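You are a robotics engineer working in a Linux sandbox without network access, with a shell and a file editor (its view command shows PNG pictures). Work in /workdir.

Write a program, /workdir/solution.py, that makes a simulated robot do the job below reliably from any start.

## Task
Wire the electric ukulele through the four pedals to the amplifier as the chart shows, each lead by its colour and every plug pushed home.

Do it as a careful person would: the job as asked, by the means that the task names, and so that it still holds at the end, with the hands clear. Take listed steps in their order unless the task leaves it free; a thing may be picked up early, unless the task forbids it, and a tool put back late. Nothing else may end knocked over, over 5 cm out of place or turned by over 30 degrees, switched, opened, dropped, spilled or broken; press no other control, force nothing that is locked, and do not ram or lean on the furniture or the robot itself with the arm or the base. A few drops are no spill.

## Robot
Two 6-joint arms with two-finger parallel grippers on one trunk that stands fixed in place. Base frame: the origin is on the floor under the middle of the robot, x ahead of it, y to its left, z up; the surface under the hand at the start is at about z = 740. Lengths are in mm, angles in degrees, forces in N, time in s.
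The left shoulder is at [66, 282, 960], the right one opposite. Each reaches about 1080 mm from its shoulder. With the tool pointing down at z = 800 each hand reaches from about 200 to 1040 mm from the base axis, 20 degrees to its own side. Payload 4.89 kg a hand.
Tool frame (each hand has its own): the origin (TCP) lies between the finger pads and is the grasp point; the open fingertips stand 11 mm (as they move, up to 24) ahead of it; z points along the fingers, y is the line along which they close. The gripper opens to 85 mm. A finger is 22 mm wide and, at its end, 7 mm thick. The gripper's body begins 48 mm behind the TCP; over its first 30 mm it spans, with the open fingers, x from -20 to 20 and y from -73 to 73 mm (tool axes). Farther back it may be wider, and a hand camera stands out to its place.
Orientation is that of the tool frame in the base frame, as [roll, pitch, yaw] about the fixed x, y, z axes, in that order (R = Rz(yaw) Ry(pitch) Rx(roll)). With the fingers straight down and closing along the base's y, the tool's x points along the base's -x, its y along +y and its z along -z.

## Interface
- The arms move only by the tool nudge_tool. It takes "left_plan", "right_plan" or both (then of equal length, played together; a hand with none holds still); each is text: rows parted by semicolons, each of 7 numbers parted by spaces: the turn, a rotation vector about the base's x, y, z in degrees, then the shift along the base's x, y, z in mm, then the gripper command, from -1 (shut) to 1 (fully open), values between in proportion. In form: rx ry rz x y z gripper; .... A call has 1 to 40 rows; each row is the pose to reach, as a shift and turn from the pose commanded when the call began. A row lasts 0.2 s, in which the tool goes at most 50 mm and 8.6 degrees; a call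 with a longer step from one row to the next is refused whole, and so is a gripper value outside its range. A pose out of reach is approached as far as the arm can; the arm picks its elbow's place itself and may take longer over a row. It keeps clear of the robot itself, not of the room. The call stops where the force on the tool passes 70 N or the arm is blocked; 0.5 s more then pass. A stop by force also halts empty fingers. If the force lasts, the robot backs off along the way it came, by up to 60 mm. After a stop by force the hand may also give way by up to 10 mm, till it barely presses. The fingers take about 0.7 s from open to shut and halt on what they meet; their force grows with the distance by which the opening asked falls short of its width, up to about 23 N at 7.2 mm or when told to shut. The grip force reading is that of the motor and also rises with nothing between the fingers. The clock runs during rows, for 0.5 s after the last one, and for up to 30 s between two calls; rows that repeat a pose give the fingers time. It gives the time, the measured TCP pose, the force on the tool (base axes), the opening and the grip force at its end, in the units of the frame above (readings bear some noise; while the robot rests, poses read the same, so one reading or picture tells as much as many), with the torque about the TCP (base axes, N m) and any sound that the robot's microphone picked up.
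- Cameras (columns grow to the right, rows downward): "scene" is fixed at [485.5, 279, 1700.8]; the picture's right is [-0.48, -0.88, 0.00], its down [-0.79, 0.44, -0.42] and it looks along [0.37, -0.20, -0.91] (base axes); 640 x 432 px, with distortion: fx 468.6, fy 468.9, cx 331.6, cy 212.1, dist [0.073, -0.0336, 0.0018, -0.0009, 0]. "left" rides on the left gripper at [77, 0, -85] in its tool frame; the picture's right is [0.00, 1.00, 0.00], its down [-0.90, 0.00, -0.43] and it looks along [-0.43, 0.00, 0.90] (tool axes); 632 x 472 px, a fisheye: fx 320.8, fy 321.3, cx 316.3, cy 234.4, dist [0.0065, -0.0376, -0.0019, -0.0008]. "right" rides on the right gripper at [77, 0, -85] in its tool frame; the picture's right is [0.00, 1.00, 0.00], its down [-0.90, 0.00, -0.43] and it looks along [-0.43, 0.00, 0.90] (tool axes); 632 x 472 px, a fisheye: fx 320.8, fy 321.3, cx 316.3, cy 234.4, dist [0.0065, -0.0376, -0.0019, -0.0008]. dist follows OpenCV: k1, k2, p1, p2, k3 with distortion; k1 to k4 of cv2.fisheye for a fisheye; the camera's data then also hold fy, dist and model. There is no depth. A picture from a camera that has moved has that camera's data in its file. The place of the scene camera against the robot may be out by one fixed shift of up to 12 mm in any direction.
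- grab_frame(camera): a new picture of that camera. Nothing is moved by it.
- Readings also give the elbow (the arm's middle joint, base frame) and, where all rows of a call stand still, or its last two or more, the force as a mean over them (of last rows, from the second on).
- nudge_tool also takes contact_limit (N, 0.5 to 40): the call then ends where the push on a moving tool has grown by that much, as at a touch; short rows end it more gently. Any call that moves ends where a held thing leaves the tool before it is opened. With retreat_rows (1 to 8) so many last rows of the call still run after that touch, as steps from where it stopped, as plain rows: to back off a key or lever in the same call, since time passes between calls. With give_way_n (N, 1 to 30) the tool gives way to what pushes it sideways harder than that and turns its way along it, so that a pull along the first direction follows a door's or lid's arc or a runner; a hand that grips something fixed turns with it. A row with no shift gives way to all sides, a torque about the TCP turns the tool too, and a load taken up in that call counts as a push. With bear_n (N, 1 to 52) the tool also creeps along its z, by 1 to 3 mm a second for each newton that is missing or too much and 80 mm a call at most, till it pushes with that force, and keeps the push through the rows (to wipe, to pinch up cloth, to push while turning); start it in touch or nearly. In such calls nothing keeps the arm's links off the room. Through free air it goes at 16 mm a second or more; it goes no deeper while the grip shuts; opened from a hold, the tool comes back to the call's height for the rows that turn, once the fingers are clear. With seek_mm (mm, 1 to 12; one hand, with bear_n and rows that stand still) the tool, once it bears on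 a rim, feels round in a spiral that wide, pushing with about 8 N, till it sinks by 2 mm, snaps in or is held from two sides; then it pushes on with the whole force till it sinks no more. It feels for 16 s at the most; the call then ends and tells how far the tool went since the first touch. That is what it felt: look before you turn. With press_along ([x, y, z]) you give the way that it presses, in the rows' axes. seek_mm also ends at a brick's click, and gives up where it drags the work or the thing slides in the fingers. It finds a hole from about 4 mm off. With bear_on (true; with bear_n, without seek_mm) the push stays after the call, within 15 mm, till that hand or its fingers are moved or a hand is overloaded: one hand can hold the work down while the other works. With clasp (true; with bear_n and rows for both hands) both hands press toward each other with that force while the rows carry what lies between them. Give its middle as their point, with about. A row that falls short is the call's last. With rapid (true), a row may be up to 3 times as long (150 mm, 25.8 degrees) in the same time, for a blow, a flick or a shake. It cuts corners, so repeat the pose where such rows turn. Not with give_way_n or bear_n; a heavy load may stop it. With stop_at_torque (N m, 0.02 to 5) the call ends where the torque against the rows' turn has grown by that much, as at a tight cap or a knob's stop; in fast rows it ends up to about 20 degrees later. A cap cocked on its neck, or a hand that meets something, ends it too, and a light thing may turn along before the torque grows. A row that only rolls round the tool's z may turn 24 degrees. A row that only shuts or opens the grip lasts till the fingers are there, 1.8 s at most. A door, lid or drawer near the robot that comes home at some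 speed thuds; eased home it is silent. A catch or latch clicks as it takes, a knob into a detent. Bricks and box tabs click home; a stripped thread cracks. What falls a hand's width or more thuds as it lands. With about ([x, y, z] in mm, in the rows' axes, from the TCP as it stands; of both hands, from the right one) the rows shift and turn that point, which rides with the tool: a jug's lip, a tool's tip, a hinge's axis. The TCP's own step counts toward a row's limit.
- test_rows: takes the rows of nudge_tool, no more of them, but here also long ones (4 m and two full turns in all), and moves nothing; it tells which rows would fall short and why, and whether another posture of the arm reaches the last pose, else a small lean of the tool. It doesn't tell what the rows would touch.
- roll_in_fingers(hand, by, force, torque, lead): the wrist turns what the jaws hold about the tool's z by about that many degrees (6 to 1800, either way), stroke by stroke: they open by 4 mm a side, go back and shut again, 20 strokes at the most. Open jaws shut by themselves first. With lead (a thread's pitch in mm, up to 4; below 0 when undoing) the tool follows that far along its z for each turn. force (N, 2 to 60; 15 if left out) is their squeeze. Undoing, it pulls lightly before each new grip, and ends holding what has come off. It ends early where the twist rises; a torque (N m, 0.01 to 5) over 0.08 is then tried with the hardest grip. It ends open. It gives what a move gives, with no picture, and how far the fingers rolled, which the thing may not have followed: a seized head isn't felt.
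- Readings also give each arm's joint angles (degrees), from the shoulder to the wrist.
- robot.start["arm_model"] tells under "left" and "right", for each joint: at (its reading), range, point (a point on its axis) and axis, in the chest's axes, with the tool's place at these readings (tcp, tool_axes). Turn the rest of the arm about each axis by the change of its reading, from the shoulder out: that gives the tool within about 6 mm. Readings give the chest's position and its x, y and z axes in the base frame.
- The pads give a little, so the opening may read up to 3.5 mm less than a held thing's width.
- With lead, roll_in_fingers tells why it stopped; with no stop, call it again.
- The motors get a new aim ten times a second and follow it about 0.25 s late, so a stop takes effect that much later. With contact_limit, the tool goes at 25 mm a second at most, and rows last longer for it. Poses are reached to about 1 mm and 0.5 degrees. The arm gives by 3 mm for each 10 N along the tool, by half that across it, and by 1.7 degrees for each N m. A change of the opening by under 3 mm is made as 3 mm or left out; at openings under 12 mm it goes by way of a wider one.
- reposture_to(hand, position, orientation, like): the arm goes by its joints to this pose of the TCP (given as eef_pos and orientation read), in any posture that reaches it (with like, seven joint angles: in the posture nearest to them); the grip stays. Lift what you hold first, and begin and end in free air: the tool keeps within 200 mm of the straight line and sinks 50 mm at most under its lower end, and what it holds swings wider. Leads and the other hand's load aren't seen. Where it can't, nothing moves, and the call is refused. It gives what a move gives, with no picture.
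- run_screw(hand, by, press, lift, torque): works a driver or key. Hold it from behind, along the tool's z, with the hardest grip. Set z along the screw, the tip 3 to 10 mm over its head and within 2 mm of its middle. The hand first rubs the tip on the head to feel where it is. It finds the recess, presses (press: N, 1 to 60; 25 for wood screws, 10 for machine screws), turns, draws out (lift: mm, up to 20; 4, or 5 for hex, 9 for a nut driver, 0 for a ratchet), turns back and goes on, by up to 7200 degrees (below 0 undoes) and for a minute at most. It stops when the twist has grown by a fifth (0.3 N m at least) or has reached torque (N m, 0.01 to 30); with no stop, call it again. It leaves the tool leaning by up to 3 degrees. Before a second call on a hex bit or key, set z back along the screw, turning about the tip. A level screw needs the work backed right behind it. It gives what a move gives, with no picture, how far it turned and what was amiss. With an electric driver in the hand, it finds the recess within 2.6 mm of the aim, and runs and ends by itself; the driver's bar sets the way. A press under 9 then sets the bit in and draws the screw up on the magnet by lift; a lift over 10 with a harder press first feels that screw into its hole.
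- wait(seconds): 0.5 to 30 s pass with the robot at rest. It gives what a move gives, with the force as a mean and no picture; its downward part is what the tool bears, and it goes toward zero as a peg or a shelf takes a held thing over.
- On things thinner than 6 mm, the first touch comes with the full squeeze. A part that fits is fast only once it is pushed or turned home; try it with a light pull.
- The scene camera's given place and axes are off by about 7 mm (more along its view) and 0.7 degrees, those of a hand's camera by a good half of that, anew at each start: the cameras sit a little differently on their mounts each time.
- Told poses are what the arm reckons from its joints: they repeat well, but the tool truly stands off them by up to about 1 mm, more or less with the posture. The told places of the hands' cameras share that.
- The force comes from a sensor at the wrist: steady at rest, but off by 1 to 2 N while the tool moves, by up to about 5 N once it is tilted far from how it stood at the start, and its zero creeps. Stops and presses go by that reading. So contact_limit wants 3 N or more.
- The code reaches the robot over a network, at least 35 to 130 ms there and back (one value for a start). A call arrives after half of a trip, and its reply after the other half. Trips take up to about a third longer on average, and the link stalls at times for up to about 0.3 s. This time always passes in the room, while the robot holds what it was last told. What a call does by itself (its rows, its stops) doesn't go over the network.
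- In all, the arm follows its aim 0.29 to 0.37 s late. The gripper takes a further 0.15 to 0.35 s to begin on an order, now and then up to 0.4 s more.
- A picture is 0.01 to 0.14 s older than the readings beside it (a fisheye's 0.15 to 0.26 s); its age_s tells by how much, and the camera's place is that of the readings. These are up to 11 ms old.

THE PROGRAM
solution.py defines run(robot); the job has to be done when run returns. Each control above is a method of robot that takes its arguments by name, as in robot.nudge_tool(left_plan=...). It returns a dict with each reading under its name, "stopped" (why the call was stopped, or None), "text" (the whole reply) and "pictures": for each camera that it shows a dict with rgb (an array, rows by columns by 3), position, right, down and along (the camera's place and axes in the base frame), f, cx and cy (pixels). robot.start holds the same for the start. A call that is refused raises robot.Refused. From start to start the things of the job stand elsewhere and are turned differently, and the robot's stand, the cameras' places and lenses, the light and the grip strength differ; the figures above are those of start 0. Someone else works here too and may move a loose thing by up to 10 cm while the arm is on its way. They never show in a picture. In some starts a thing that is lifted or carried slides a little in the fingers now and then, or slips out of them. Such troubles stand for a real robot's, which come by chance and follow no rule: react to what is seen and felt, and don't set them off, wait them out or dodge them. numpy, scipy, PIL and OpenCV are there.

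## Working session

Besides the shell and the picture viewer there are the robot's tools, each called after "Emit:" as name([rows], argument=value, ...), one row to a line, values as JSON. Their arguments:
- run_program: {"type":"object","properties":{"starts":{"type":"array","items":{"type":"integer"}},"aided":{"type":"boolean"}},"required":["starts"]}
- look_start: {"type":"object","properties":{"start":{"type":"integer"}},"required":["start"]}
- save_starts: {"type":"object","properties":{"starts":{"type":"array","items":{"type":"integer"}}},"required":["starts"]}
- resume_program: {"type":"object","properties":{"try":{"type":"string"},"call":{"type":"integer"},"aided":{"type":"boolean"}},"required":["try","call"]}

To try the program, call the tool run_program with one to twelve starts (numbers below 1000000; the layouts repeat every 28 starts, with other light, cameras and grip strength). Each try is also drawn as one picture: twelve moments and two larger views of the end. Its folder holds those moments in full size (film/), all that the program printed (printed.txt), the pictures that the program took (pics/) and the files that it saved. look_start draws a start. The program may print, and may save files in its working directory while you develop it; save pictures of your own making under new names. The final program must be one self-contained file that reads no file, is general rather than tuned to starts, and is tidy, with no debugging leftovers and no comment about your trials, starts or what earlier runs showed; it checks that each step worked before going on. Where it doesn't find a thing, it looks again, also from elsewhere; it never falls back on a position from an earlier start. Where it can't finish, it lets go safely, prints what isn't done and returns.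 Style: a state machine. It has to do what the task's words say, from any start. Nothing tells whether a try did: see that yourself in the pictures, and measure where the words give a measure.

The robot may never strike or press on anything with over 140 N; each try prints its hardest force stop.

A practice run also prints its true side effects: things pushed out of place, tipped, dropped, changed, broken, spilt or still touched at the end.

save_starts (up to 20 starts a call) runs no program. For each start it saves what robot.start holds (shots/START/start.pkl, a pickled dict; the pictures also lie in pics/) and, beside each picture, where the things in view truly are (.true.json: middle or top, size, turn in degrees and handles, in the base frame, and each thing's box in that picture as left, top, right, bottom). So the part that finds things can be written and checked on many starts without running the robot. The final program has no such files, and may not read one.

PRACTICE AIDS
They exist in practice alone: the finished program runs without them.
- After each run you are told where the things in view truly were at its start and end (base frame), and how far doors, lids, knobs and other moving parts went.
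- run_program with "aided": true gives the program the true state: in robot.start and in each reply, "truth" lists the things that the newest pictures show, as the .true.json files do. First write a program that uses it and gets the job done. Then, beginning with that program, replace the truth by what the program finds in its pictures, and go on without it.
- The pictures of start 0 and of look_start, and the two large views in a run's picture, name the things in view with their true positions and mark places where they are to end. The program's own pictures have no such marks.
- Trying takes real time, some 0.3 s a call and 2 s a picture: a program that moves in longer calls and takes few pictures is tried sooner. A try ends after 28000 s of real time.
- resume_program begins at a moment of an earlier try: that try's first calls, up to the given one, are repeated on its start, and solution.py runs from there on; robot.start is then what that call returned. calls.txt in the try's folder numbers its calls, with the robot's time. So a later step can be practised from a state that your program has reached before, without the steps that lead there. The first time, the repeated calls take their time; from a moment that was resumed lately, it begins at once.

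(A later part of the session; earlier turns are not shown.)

View /tmp/n0.png

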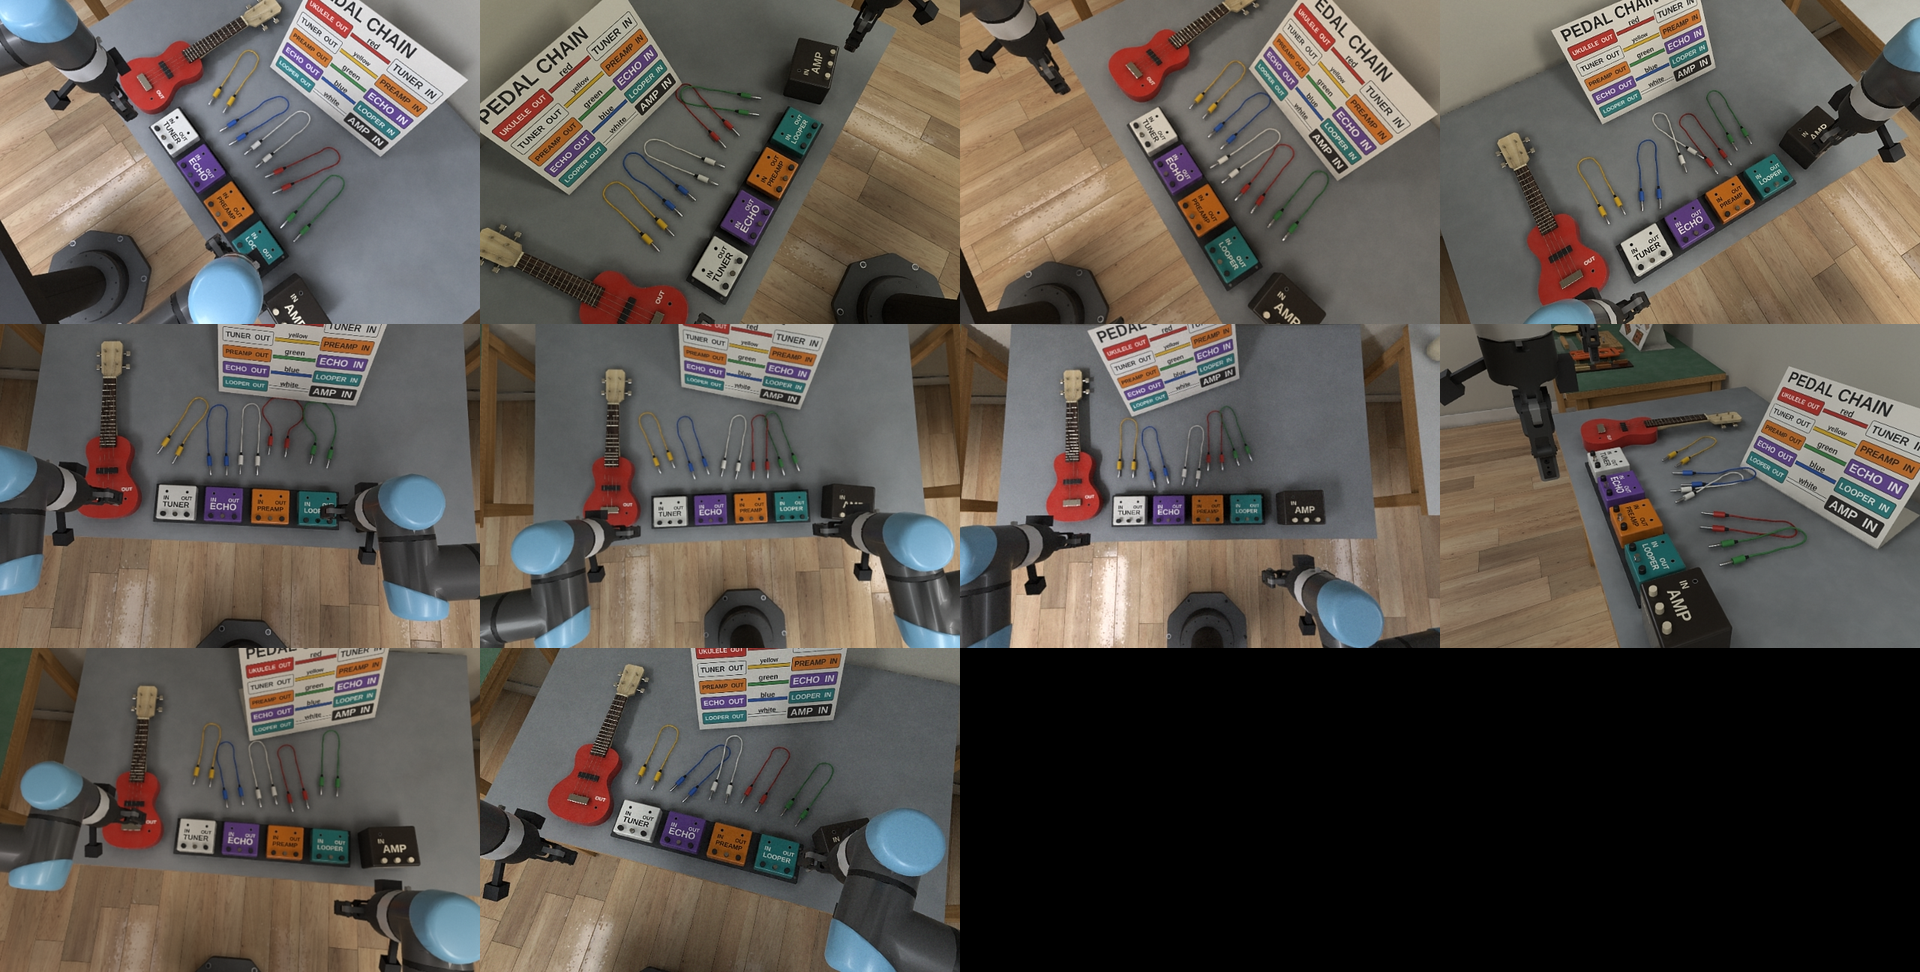

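View /tmp/n1.png

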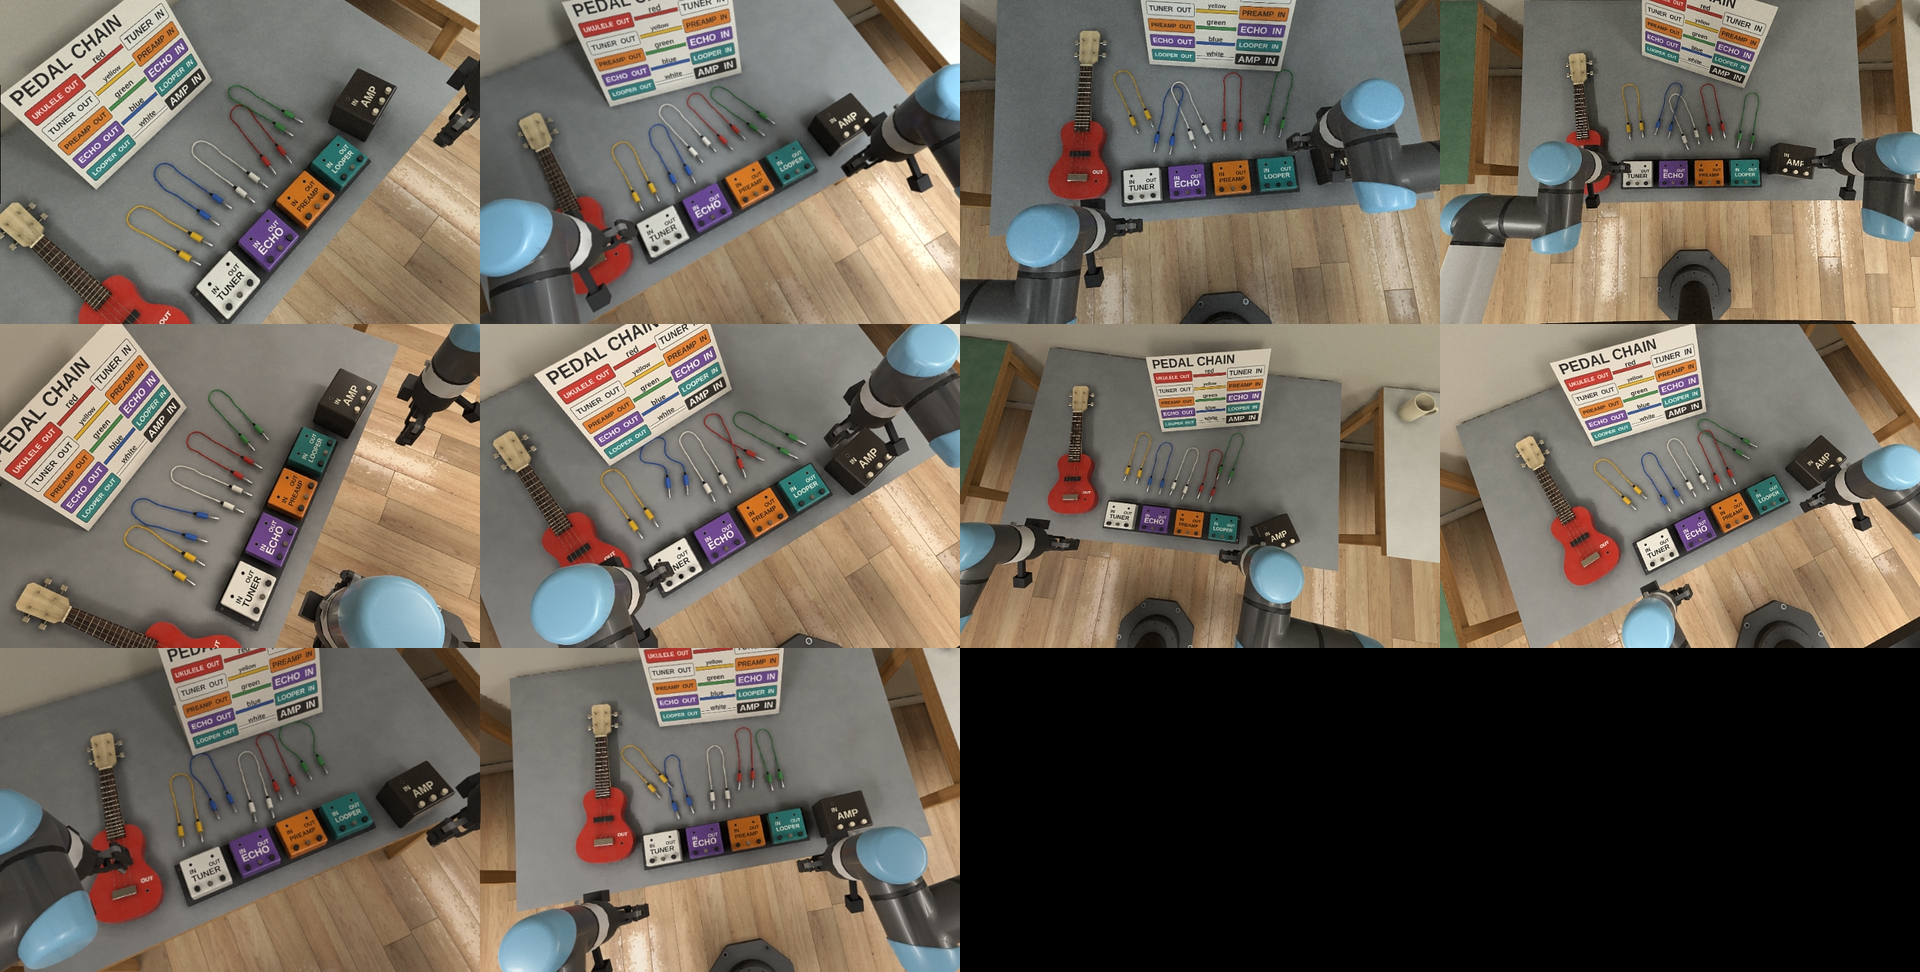

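```bash
cd /workdir; python3 - <<'E'
import json,pickle,numpy as np
for s in (1,5):
  for t in json.load(open(f'shots/{s}/pics/000_scene.true.json'))['things']:
    if 'uku' in t['name']: print(t)
for s in (1,5,11,15,23):
    d=pickle.load(open(f'shots/{s}/start.pkl','rb'))
    print(s,d['chest position'],d['chest axes'],d['left_eef_pos'],d['right_eef_pos'],d['arm_model']['left']['point'][0],d['arm_model']['right']['point'][0])
    for c in ('left','right'):
        p=d['pictures'][c]; print(p['f'],p['fy'],p['cx'],p['cy'],p['dist'],p['rgb'].shape, p['position']-d[c+'_eef_pos'],p['along'])
E
mkdir -p dev; cat > dev/kin.py <<'E'
import numpy as np
from scipy.spatial.transform import Rotation as Rot
def rot(axis, deg):
    return Rot.from_rotvec(np.asarray(axis,float)/np.linalg.norm(axis)*np.radians(deg)).as_matrix()
class Arm:
    def __init__(s, start, hand):
        m=start['arm_model'][hand]
        C=np.array(start['chest axes']).T; c=np.array(start['chest position'])
        k=[i for i,a in enumerate(m['axis']) if np.linalg.norm(a)>.5]
        s.k=k
        s.q0=np.array(m['at'])[k]; s.range=np.array(m['range'])[k]
        s.pt=np.array(m['point'])[k]@C.T+c
        ax=np.array(m['axis'])[k]@C.T; s.ax=ax/np.linalg.norm(ax,axis=1)[:,None]
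        s.p0=C@np.array(m['tcp'])+c; s.R0=C@np.array(m['tool_axes']).T
    def fk(s,q):
        R=np.eye(3); t=np.zeros(3); P=[];A=[]
        for i in range(6):
            P.append(R@s.pt[i]+t); A.append(R@s.ax[i])
            Ri=rot(s.ax[i],q[i]-s.q0[i])
            t=R@(s.pt[i]-Ri@s.pt[i])+t; R=R@Ri
        return R@s.p0+t,R@s.R0,np.array(P),np.array(A)
    def ik(s,p,R,q):
        q=np.array(q,float)
        for it in range(100):
            pp,RR,P,A=s.fk(q)
            e=np.r_[p-pp,200*Rot.from_matrix(R@RR.T).as_rotvec()]
            if np.linalg.norm(e)<.05: return q,True
            J=np.vstack([np.cross(A,pp-P).T,200*A.T])
            dq=np.degrees(np.linalg.solve(J.T@J+100*np.eye(6),J.T@e))
            dq*=min(1,15/np.abs(dq).max())
            q=np.clip(q+dq,s.range[:,0],s.range[:,1])
        return q,False
E
python3 - <<'E'
import sys; sys.path.insert(0,'/workdir/dev')
from kin import *
import pickle
d=pickle.load(open('/workdir/shots/0/start.pkl','rb'))
a=Arm(d,'left')
R0=np.diag([-1.,1,-1])
for al in (-30,-15,0,15,30,45):
    row=[]
    for y in (400,300,200,100,0,-100,-200):
        best=0
        for x in range(600,1200,10):
            q,ok=a.ik(np.array([x,y,764.]),rot([0,1,0],al)@R0,a.q0)
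            if ok: best=x
            else: break
        row.append(best)
    print(al,row)
E
```

```text
{'name': 'electric ukulele', 'centre': [924.0, 469.0, 763.0], 'size': [533.0, 170.0, 46.0], 'yaw': 175.0, 'tilt': 0, 'foot_top_z': [740.0, 786.0], 'box': [172, 16, 383, 161]}
{'name': 'electric ukulele', 'centre': [905.0, 383.0, 763.0], 'size': [533.0, 170.0, 46.0], 'yaw': 179.0, 'tilt': 0, 'foot_top_z': [740.0, 786.0], 'box': [105, -7, 223, 221]}
1 [0.2, -0.1, 959.9] [[1.0, -0.0004, 0.0], [0.0004, 1.0, 0.0], [0.0, 0.0, 1.0]] [616.0, 428.7, 981.6] [546.9, -122.6, 1066.1] [60.0, 420.0, 0.0] [60.0, -420.0, 0.0]
320.8 321.3 316.3 234.4 [ 0.0065 -0.0376 -0.0019 -0.0008] (472, 632, 3) [-77.7   0.2  82.6] [ 0.4321 -0.0022 -0.9018]
320.8 321.3 316.3 234.4 [ 0.0065 -0.0376 -0.0019 -0.0008] (472, 632, 3) [-77.2  -0.4  84.3] [ 0.4305 -0.0017 -0.9026]
5 [0.0, 0.0, 960.1] [[1.0, -0.0004, 0.0], [0.0004, 1.0, 0.0], [0.0, 0.0, 1.0]] [658.9, 298.4, 991.7] [649.1, -237.5, 1039.1] [60.0, 420.0, 0.0] [60.0, -420.0, 0.0]
320.8 321.3 316.3 234.4 [ 0.0065 -0.0376 -0.0019 -0.0008] (472, 632, 3) [-77.    0.6  82.4] [ 4.292e-01  1.000e-04 -9.033e-01]
320.8 321.3 316.3 234.4 [ 0.0065 -0.0376 -0.0019 -0.0008] (472, 632, 3) [-77.7   0.3  84.3] [ 4.305e-01  3.000e-04 -9.026e-01]
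11 [0.0, 0.0, 960.0] [[1.0, -0.0004, 0.0], [0.0004, 1.0, 0.0], [0.0, 0.0, 1.0]] [567.3, 252.9, 1016.9] [631.1, -287.8, 1060.7] [60.0, 420.0, 0.0] [60.0, -420.0, 0.0]
320.8 321.3 316.3 234.4 [ 0.0065 -0.0376 -0.0019 -0.0008] (472, 632, 3) [-76.9  -0.4  82.9] [ 4.319e-01  9.000e-04 -9.019e-01]
320.8 321.3 316.3 234.4 [ 0.0065 -0.0376 -0.0019 -0.0008] (472, 632, 3) [-76.4  -0.4  83.9] [ 0.4335  0.0019 -0.9011]
15 [0.1, 0.1, 959.9] [[1.0, 0.0, 0.0], [0.0, 1.0, 0.0], [0.0, 0.0, 1.0]] [692.7, 353.1, 1045.8] [532.0, -178.4, 1079.4] [60.0, 420.0, 0.0] [60.0, -420.0, 0.0]
320.8 321.3 316.3 234.4 [ 0.0065 -0.0376 -0.0019 -0.0008] (472, 632, 3) [-76.5   0.3  82.2] [ 0.4337  0.     -0.901 ]
320.8 321.3 316.3 234.4 [ 0.0065 -0.0376 -0.0019 -0.0008] (472, 632, 3) [-76.8   0.8  84.1] [ 4.337e-01 -8.000e-04 -9.011e-01]
23 [0.1, 0.1, 960.2] [[1.0, -0.0004, 0.0], [0.0004, 1.0, 0.0], [0.0, 0.0, 1.0]] [656.1, 207.5, 1028.5] [712.9, -316.4, 1002.5] [60.0, 420.0, 0.0] [60.0, -420.0, 0.0]
320.8 321.3 316.3 234.4 [ 0.0065 -0.0376 -0.0019 -0.0008] (472, 632, 3) [-77.3  -0.2  82.9] [ 4.306e-01  7.000e-04 -9.025e-01]
320.8 321.3 316.3 234.4 [ 0.0065 -0.0376 -0.0019 -0.0008] (472, 632, 3) [-77.3  -0.6  84.4] [ 4.313e-01  3.000e-04 -9.022e-01]
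-30 [1090, 1080, 1060, 1030, 990, 930, 850]
-15 [1040, 1030, 1010, 980, 940, 880, 800]
0 [980, 970, 950, 920, 880, 820, 740]
15 [910, 910, 890, 860, 810, 750, 680]
30 [850, 840, 820, 790, 740, 690, 610]
45 [780, 770, 750, 720, 680, 620, 0]
```

```bash
cd /workdir; cat > dev/base.py <<'E'
import numpy as np, cv2, pickle, math
from scipy.spatial.transform import Rotation as Rot
def rot(axis, deg):
    return Rot.from_rotvec(np.asarray(axis,float)/np.linalg.norm(axis)*np.radians(deg)).as_matrix()
X,Y,Z=np.eye(3)
DOWN=np.diag([-1.,1,-1])
class B:
    def __init__(s,robot):
        s.r=robot; s.last=robot.start; s.grip={h:min(1,robot.start[h+'_opening']/42.5-1) for h in('left','right')}; s.log=[]
        for h in s.grip:
            if robot.start[h+'_grasp_force']>5 and s.grip[h]<0: s.grip[h]=-1
    def pose(s,h):
        return np.array(s.last[h+'_eef_pos']),Rot.from_euler('xyz',s.last[h+'_orientation'],degrees=True).as_matrix()
    def rows(s,h,way,step=45,ang=8):
        p0,R0=s.pose(h); p,R=p0,R0; out=[]
        for pt,Rt in way:
            pt=np.array(pt,float)
            rv=Rot.from_matrix(Rt@R.T).as_rotvec()
            n=max(1,math.ceil(max(np.linalg.norm(pt-p)/step,np.degrees(np.linalg.norm(rv))/ang)))
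            for i in range(1,n+1):
                out.append(np.r_[np.degrees(Rot.from_matrix(Rot.from_rotvec(rv*i/n).as_matrix()@R@R0.T).as_rotvec()),p+(pt-p)*i/n-p0])
            p,R=pt,Rt
        return out
    def go(s,h,*way,grip=None,step=45,ang=8,hold=1,**kw):
        if grip is not None: s.grip[h]=grip
        rows=s.rows(h,way,step,ang) if way else [np.zeros(6)]
        rows+=[rows[-1]]*hold
        plan=';'.join(' '.join(f'{v:.3f}' for v in np.r_[r,s.grip[h]]) for r in rows)
        s.last=s.r.nudge_tool(**{h+'_plan':plan},**kw)
        L=s.last
        print(f"t={L['time']} {h} pos {L[h+'_eef_pos']} ori {L[h+'_orientation']} F {L[h+'_contact_force']} open {L[h+'_opening']} gf {L[h+'_grasp_force']} stop {L['stopped']}", list(L.get('pictures',{})))
        return L
    def pic(s,c,name):
        r=s.r.grab_frame(camera=c); p=r['pictures'][c]
        pickle.dump(dict(pic=p,last={k:v for k,v in s.last.items() if k!='pictures'},truth=r.get('truth')),open(name+'.pkl','wb'))
        cv2.imwrite(name+'.png',p['rgb'][:,:,::-1])
        return r
E
cat > /tmp/exp.py <<'E'
def run(robot):
    import os; print(os.getcwd(), os.listdir('.'))
    b=B(robot)
    print(robot.start['truth'] if 'truth' in robot.start else None)
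    L=b.go('left',([700,300,900],DOWN)); print(L['text']); print({k:v for k,v in L.items() if k not in('text','pictures','truth')})
    r=b.pic('left','a1'); print(r['text'], list(r))
    b.go('left',([730,230,880],DOWN)); b.pic('left','a2')
    b.go('left',([730,170,880],DOWN)); b.pic('left','a3')
    b.go('left',([670,200,870],rot(Y,-30)@DOWN)); b.pic('left','a4')
    b.go('left',([720,370,880],DOWN)); b.pic('left','a5')
    b.go('left',([720,310,880],DOWN)); b.pic('left','a6')
    b.go('left',([830,140,880],DOWN),([830,140,800],DOWN)); b.pic('left','a7')
    b.go('left',([815,140,800],DOWN)); b.pic('left','a8')
    b.go('right',([740,-230,950],DOWN)); b.pic('right','a9')
    b.go('right',([740,-170,950],DOWN)); b.pic('right','a10')
    b.go('left',([815,140,900],DOWN))
E
cat dev/base.py /tmp/exp.py > solution.py
```

```text
(no output)
```

Emit:
run_program(starts=[3], aided=true)

```text
start 3: the program ran to its end; ended at 18 s after 21 calls; force stops 0; side effects: none; picture: runs/003_start3/film.png
truly, at the start (base frame, mm): red lead middle [974.0, 7.0, 743.0]; red plug middle [866.0, 40.0, 747.0], turned -98.0 degrees; red plug middle [858.0, -10.0, 747.0], turned -98.0 degrees; yellow lead middle [945.0, 390.0, 743.0]; yellow plug middle [832.0, 360.0, 747.0], turned -63.0 degrees; yellow plug middle [855.0, 315.0, 747.0], turned -63.0 degrees; green lead middle [977.0, -111.0, 743.0]; green plug middle [869.0, -62.0, 747.0], turned -102.0 degrees; green plug middle [859.0, -112.0, 747.0], turned -102.0 degrees; blue lead middle [937.0, 230.0, 743.0]; blue plug middle [820.0, 239.0, 747.0], turned -82.0 degrees; blue plug middle [827.0, 190.0, 747.0], turned -82.0 degrees; white lead middle [937.0, 116.0, 743.0]; white plug middle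 [823.0, 145.0, 747.0], turned -92.0 degrees; white plug middle [821.0, 95.0, 747.0], turned -92.0 degrees; practice amplifier middle [691.0, -248.0, 795.0], turned -86.0 degrees
truly, at the end (base frame, mm): red lead middle [974.0, 7.0, 743.0]; red plug middle [866.0, 40.0, 747.0], turned -98.0 degrees; red plug middle [858.0, -10.0, 747.0], turned -98.0 degrees; yellow lead middle [945.0, 390.0, 743.0]; yellow plug middle [832.0, 360.0, 747.0], turned -63.0 degrees; yellow plug middle [855.0, 315.0, 747.0], turned -63.0 degrees; green lead middle [977.0, -111.0, 743.0]; green plug middle [869.0, -62.0, 747.0], turned -102.0 degrees; green plug middle [859.0, -112.0, 747.0], turned -102.0 degrees; blue lead middle [937.0, 230.0, 743.0]; blue plug middle [820.0, 239.0, 747.0], turned -82.0 degrees; blue plug middle [827.0, 190.0, 747.0], turned -82.0 degrees; white lead middle [937.0, 116.0, 743.0]; white plug middle [823.0, 145.0, 747.0], turned -92.0 degrees; white plug middle [821.0, 95.0, 747.0], turned -92.0 degrees; practice amplifier middle [691.0, -248.0, 795.0], turned -86.0 degrees

right_eef_pos: [599.8, -219.7, 1012.4]
right_orientation: [180.0, 0.0, -179.9]
right_contact_force: [-0.1, -0.2, 0.0]
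right_moment: [0.03, -0.01, 0.01]
right_opening: 85.0
right_grasp_force: 0.1
right_joint angles: [6.9, 11.8, 0.0, 96.2, 108.1, 90.0, 6.8]
right_elbow: [145.9, -402.9, 1375.9]
left joints allow a turn about the tool's z of: [170.0, -170.0]
chest position: [-0.1, 0.0, 960.0]
chest axes: [[1.0, -0.0001, 0.0001], [0.0001, 1.0, 0.0], [-0.0001, 0.0, 1.0]]
{'stopped': None, 'time': 1.7, 'left_eef_pos': [699.9, 300.2, 900.4], 'left_orientation': [-180.0, 0.0, 179.9], 'left_contact_force': [-0.3, 0.1, -0.2], 'left_moment': [-0.02, -0.04, 0.0], 'left_opening': 85.0, 'left_grasp_force': 0.1, 'left_joint angles': [-1.3, 27.6, 0.0, 92.2, 119.7, 90.0, -1.3], 'left_elbow': [256.9, 417.1, 1337.0], 'right_eef_pos': [599.8, -219.7, 1012.4], 'right_orientation': [180.0, 0.0, -179.9], 'right_contact_force': [-0.1, -0.2, 0.0], 'right_moment': [0.03, -0.01, 0.01], 'right_opening': 85.0, 'right_grasp_force': 0.1, 'right_joint angles': [6.9, 11.8, 0.0, 96.2, 108.1, 90.0, 6.8], 'right_elbow': [145.9, -402.9, 1375.9], "left joints allow a turn about the tool's z of": [170.0, -170.0], 'chest position': [-0.1, 0.0, 960.0], 'chest axes': [[1.0, -0.0001, 0.0001], [0.0001, 1.0, 0.0], [-0.0001, 0.0, 1.0]]}
taken ['stopped', 'text', 'taken', 'truth', 'pictures']
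t=3.3 left pos [729.7, 229.7, 879.2] ori [-180.0, 0.0, 179.9] F [-0.7, 0.9, 0.4] open 85.0 gf 0.0 stop None []
t=4.7 left pos [730.1, 170.0, 880.4] ori [-180.0, 0.0, 179.9] F [-0.2, 0.3, 0.2] open 85.0 gf 0.1 stop None []
t=6.5 left pos [670.3, 201.0, 870.7] ori [-179.6, 30.0, -179.8] F [-0.8, -1.1, -0.5] open 85.0 gf 0.1 stop None []
t=8.4 left pos [719.5, 369.6, 879.6] ori [179.6, 0.0, 179.9] F [-0.7, -0.1, -0.6] open 85.0 gf 0.0 stop None []
t=9.8 left pos [720.2, 309.5, 879.5] ori [180.0, 0.1, 179.9] F [0.0, 0.4, -0.5] open 85.0 gf 0.0 stop None []
t=12.2 left pos [830.0, 139.8, 800.4] ori [-180.0, -0.2, -179.6] F [-0.3, 0.4, 0.0] open 85.0 gf 0.0 stop None []
t=13.4 left pos [814.6, 140.1, 800.2] ori [-180.0, 0.3, 179.8] F [-0.2, 0.2, -0.4] open 85.0 gf 0.0 stop None []
t=15.2 right pos [740.2, -230.3, 949.8] ori [180.0, -0.1, -179.9] F [-0.4, -0.3, 0.3] open 85.0 gf 0.1 stop None []
t=16.6 right pos [740.0, -169.3, 949.7] ori [180.0, 0.0, -179.9] F [-0.2, -0.1, -0.6] open 85.0 gf 0.0 stop None []
t=18.3 left pos [815.5, 140.2, 900.3] ori [-180.0, -0.2, 179.9] F [0.1, 0.3, -0.7] open 85.0 gf 0.1 stop None []
```

```bash
cd /workdir; ls . runs/003_start3 runs/003_start3/*/; head -c 1500 runs/003_start3/printed.txt | cut -c1-300; cat runs/003_start3/calls.txt | cut -c1-150 | head; cat > dev/mont.py <<'E'
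import sys,cv2,numpy as np
def mont(files,out,cols=3,scale=1.0):
    ims=[cv2.imread(f) if isinstance(f,str) else f for f in files]
    ims=[cv2.resize(i,None,fx=scale,fy=scale,interpolation=cv2.INTER_CUBIC if scale>1 else cv2.INTER_AREA) for i in ims]
    h=max(i.shape[0] for i in ims); w=max(i.shape[1] for i in ims)
    rows=-(-len(ims)//cols); M=np.zeros((rows*h,cols*w,3),np.uint8)
    for k,i in enumerate(ims): M[k//cols*h:k//cols*h+i.shape[0],k%cols*w:k%cols*w+i.shape[1]]=i
    cv2.imwrite(out,M)
if __name__=='__main__':
    mont(sys.argv[4:],sys.argv[1],int(sys.argv[2]),float(sys.argv[3]))
E
D=$(dirname $(find runs/003_start3 -name a1.png)); python3 dev/mont.py /tmp/v.png 3 1 $D/a{1,2,3,4,5,7,8,9,10}.png
```

```text
.:
dev
pics
runs
shots
solution.py
start0

runs/003_start3:
a1.pkl
a1.png
a10.pkl
a10.png
a2.pkl
a2.png
a3.pkl
a3.png
a4.pkl
a4.png
a5.pkl
a5.png
a6.pkl
a6.png
a7.pkl
a7.png
a8.pkl
a8.png
a9.pkl
a9.png
calls.txt
film
film.png
pics
printed.txt
solution.py

runs/003_start3/film/:
00_0s.png
01_0s.png
02_7s.png
03_7s.png
04_7s.png
05_12s.png
06_12s.png
07_18s.png
08_18s.png
09_18s.png
10_18s.png
11_18s.png

runs/003_start3/pics/:
000_left.json
000_left.png
000_right.json
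000_right.png
000_scene.json
000_scene.png
002_left.json
002_left.png
004_left.json
004_left.png
006_left.json
006_left.png
009_left.json
009_left.png
011_left.json
011_left.png
013_left.json
013_left.png
016_left.json
016_left.png
018_left.json
018_left.png
020_right.json
020_right.png
022_right.json
022_right.png
/workdir/runs/003_start3 ['.link', 'solution.py', 'printed.txt', 'pics']
[{'name': 'red lead', 'centre': [974.0, 7.0, 743.0], 'corners': [[1031.0, -23.0, 742.0], [1031.0, 36.0, 742.0], [897.0, 35.0, 747.0], [890.0, -15.0, 747.0]], 'top_z': 747.0}, {'name': 'red plug', 'centre': [866.0, 40.0, 747.0], 'size': [14.0, 14.0, 68.0], 'yaw': -98.0, 'tilt': 90, 'foot_top_z': [740
1 1.7 s nudge_tool
2 1.8 s grab_frame
3 3.3 s nudge_tool
4 3.4 s grab_frame
5 4.7 s nudge_tool
6 4.8 s grab_frame
7 6.5 s nudge_tool
8 6.6 s grab_frame
9 8.4 s nudge_tool
10 8.4 s grab_frame
```

View /tmp/v.png

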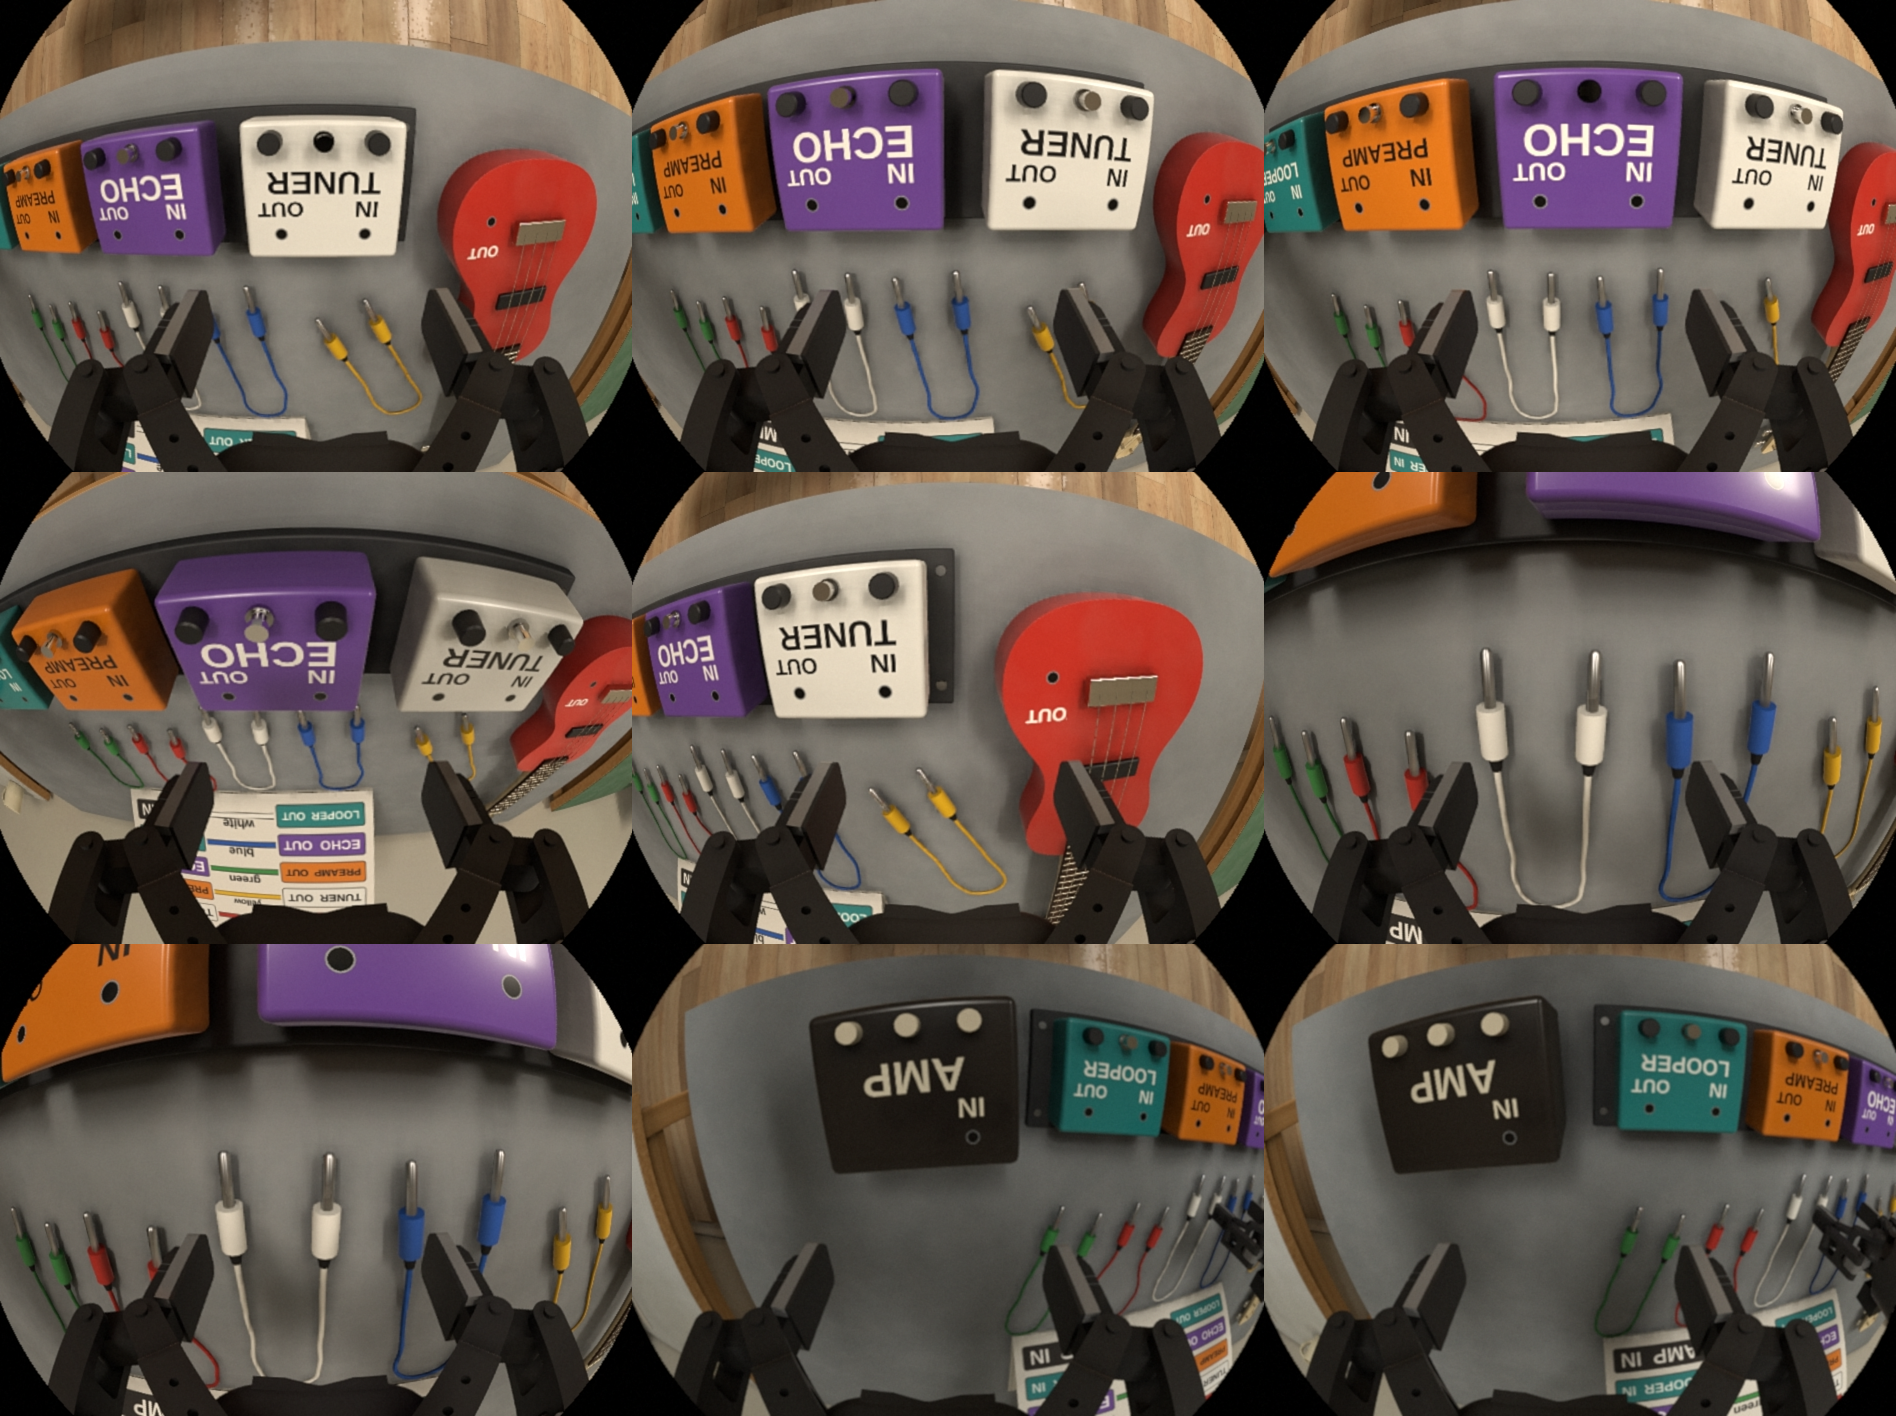

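```bash
cd /workdir; cat > dev/cam.py <<'E'
import numpy as np, cv2, pickle
class Cam:
    def __init__(s,p):
        s.rgb=p['rgb']; s.c=np.array(p['position'],float)
        M=np.array([p['right'],p['down'],p['along']],float); u,_,v=np.linalg.svd(M); s.M=u@v
        s.K=np.array([[p['f'],0,p['cx']],[0,p.get('fy',p['f']),p['cy']],[0,0,1.]]); s.d=np.array(p.get('dist',[0]*5),float); s.fish=p.get('model')=='fisheye'
    def proj(s,P):
        P=np.asarray(P,float); q=(P-s.c)@s.M.T; x,y,z=q[...,0],q[...,1],q[...,2]
        if s.fish:
            r=np.hypot(x,y)+1e-9; t=np.arctan2(r,z); k=s.d; td=t*(1+k[0]*t**2+k[1]*t**4+k[2]*t**6+k[3]*t**8); a,b=x*td/r,y*td/r
        else:
            x,y=x/z,y/z; r=x*x+y*y; k1,k2,p1,p2,k3=s.d; g=1+k1*r+k2*r*r+k3*r**3
            a=x*g+2*p1*x*y+p2*(r+2*x*x); b=y*g+p1*(r+2*y*y)+2*p2*x*y
        return np.stack([a*s.K[0,0]+s.K[0,2],b*s.K[1,1]+s.K[1,2]],-1)
    def ray(s,uv):
        uv=np.asarray(uv,float).reshape(-1,1,2)
        n=(cv2.fisheye.undistortPoints(uv,s.K,s.d) if s.fish else cv2.undistortPoints(uv,s.K,s.d)).reshape(-1,2)
        d=np.c_[n,np.ones(len(n))]@s.M; return (d/np.linalg.norm(d,axis=1)[:,None]).squeeze()
    def plane(s,uv,z):
        d=s.ray(uv); return s.c+d*((z-s.c[2])/d[...,2])[...,None]
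    def top(s,x0,x1,y0,y1,z,k):
        xs=np.arange(x1,x0,-1/k); ys=np.arange(y1,y0,-1/k)
        P=np.stack(np.broadcast_arrays(xs[:,None],ys[None,:],z),-1); uv=s.proj(P).astype(np.float32)
        return cv2.remap(s.rgb,uv[...,0],uv[...,1],cv2.INTER_CUBIC)
def load(f): return Cam(pickle.load(open(f,'rb'))['pic'])
def tri(obs):
    A=np.zeros((3,3));b=np.zeros(3)
    for c,uv in obs:
        d=c.ray(uv); Q=np.eye(3)-np.outer(d,d); A+=Q;b+=Q@c.c
    p=np.linalg.solve(A,b); return p,[np.round(c.proj(p)-uv,1) for c,uv in obs]
E
python3 - <<'E'
import sys; sys.path.insert(0,'dev')
from cam import *
from mont import mont
D='runs/003_start3/'
c={i:load(D+f'a{i}.pkl') for i in range(1,11)}
np.set_printoptions(precision=1,suppress=True)
def ref(cm,uv,r=5):
    g=cm.rgb.max(2).astype(float); u,v=uv
    w=g[v-r:v+r+1,u-r:u+r+1]; m=w<(w.min()+np.median(g[v-12:v+12,u-12:u+12]))/2
    yy,xx=np.nonzero(m); return (u-r+xx.mean(),v-r+yy.mean())
def T(name,*o): print(name,tri([(c[i],ref(c[i],uv,8)) for i,uv in o]))
T('tunerOUT',(1,(281,234)),(2,(397,202)),(3,(484,203)),(4,(438,225)),(5,(167,220)))
T('tunerIN',(1,(365,233)),(2,(480,205)),(4,(510,226)),(5,(253,219)))
T('echoIN',(1,(180,233)),(2,(269,203)),(3,(372,201)),(4,(319,223)))
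T('echoOUT',(1,(118,235)),(2,(179,204)),(3,(275,201)),(4,(228,224)))
T('preIN',(2,(90,209)),(3,(161,205)),(4,(128,225)))
T('uke',(1,(491,222)),(5,(420,206)),(2,(575,199)))
T('amp',(9,(340,193)),(10,(245,193)))
print('knob',tri([(c[2],(271,93)),(c[3],(390,92)),(c[4],(333,155))]))
print('switch',tri([(c[2],(209,97)),(c[3],(325,91)),(c[4],(257,160))]))
print('ampknob',tri([(c[9],(337,76)),(c[10],(228,79))]))
print('board screw',tri([(c[9],(411,81)),(c[10],(341,77))]))
a=c[7].top(770,880,80,160,747,6); b=c[3].top(620,760,90,250,796,4)
mont([a[...,::-1],b[...,::-1]],'/tmp/v.png',2)
E
```

```text
tunerOUT (array([714.4, 276.7, 789.3]), [array([-0.1, -0.4]), array([-0.5,  0.6]), array([0.8, 0.7]), array([ 0.1, -0.7]), array([-0.2, -0.2])])
tunerIN (array([714.1, 332.6, 789.7]), [array([ 0.1, -0.4]), array([-0.1,  0.7]), array([ 0.2, -0.2]), array([-0.3, -0.1])])
echoIN (array([714.5, 202.7, 789.5]), [array([-0.2, -0.5]), array([-0.7,  0.6]), array([0.8, 0.5]), array([ 0.2, -0.5])])
echoOUT (array([714.5, 146.8, 789.8]), [array([-0.2, -0.5]), array([-0.7,  0.5]), array([0.4, 0.5]), array([ 0.5, -0.4])])
preIN (array([714.3,  73.2, 790.2]), [array([-0.7,  0.1]), array([ 0.2, -0. ]), array([ 0.5, -0.3])])
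uke (array([710.6, 437.2, 775.3]), [array([ 0.2, -0.3]), array([-0.3, -0.3]), array([-0. ,  0.6])])
amp (array([ 725.3, -215.5,  841.9]), [array([ 0. , -0.3]), array([0. , 0.3])])
knob (array([652.3, 207.5, 798.6]), [array([-0.6, -0.5]), array([0.8, 0.8]), array([-0.3, -0.5])])
switch (array([652.7, 175. , 800.6]), [array([-2. ,  0.9]), array([1.8, 0. ]), array([ 0.3, -1.2])])
ampknob (array([ 653.5, -219.4,  851.7]), [array([ 0. , -0.6]), array([0. , 0.6])])
board screw (array([ 649.6, -149.3,  756.2]), [array([-0.,  0.]), array([ 0., -0.])])
```

View /tmp/v.png

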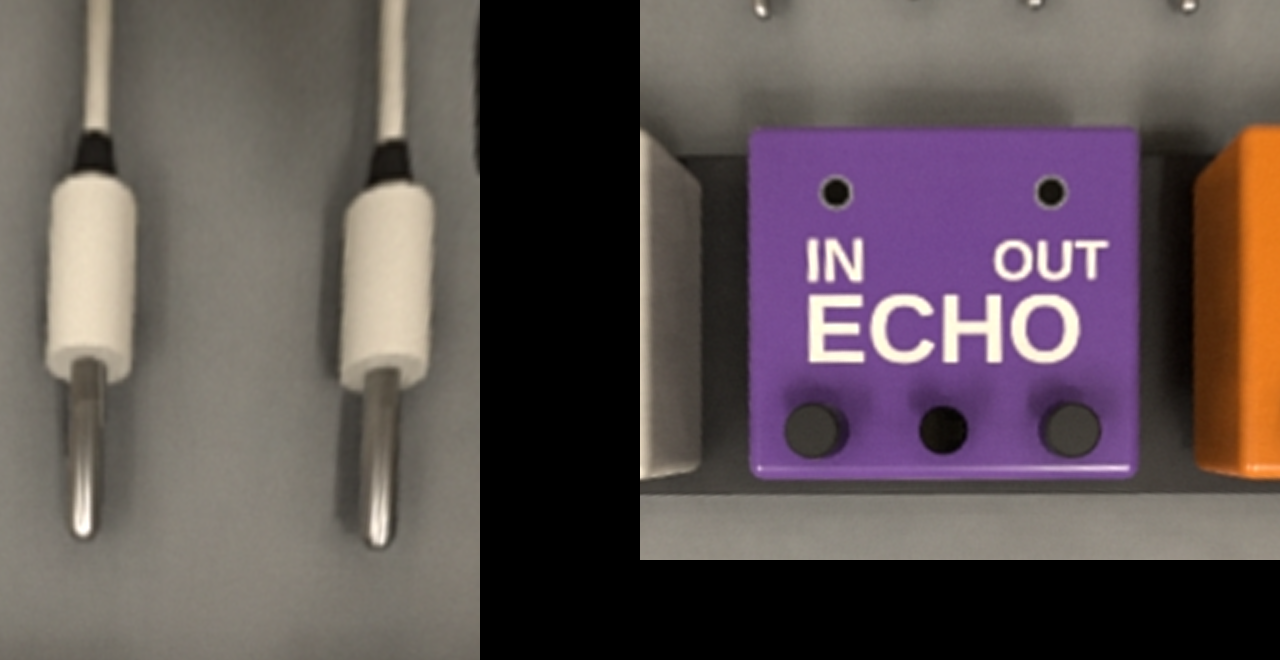

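```bash
cd /workdir; cat > /tmp/exp.py <<'E'
def g(w): return w/42.5-1
def run(robot):
    b=B(robot)
    # finger depth
    for w in (30,0):
        b.go('right',([850,-280,950],DOWN),([850,-280,785],DOWN),grip=g(w),hold=3)
        b.go('right',([850,-280,750],DOWN),contact_limit=4,step=5,hold=0)
        b.go('right',([850,-280,790],DOWN))
        b.pic('right',f'f{w}')
    b.go('right',([800,-200,900],DOWN),([700,-130,880],rot(Z,70)@rot(Y,-60)@DOWN),grip=1)
    # grasp cable behind the boot
    b.go('left',([870,146,900],DOWN),([868,146,790],DOWN),grip=g(25))
    b.go('left',([868,146,764.5],DOWN),step=10)
    b.go('left',grip=-1,hold=3)
    b.pic('left','b0')
    b.go('left',([868,146,860],DOWN),step=20,hold=5)
    b.pic('left','b1'); b.pic('right','c1'); b.pic('scene','s1')
    b.go('left',([830,146,1000],DOWN),step=20,hold=5)
    b.pic('left','b2'); b.pic('right','c2')
    b.go('left',([830,146,1150],DOWN),step=20,hold=5)
    b.go('right',([700,-130,1000],rot(Z,70)@rot(Y,-60)@DOWN),grip=1)
    b.pic('left','b3'); b.pic('right','c3'); 
    for k in range(3):
        r=b.pic('right',f'c4{k}'); print([(t['centre'],t.get('yaw'),t.get('tilt')) for t in r['truth'] if 'white' in t['name']])
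    b.go('left',([700,146,900],DOWN),step=20,hold=5)
    b.go('right',([700,-130,880],rot(Z,70)@rot(Y,-60)@DOWN),grip=1)
    b.pic('right','c5'); b.pic('scene','s5')
E
cat dev/base.py /tmp/exp.py > solution.py
```

```text
(no output)
```

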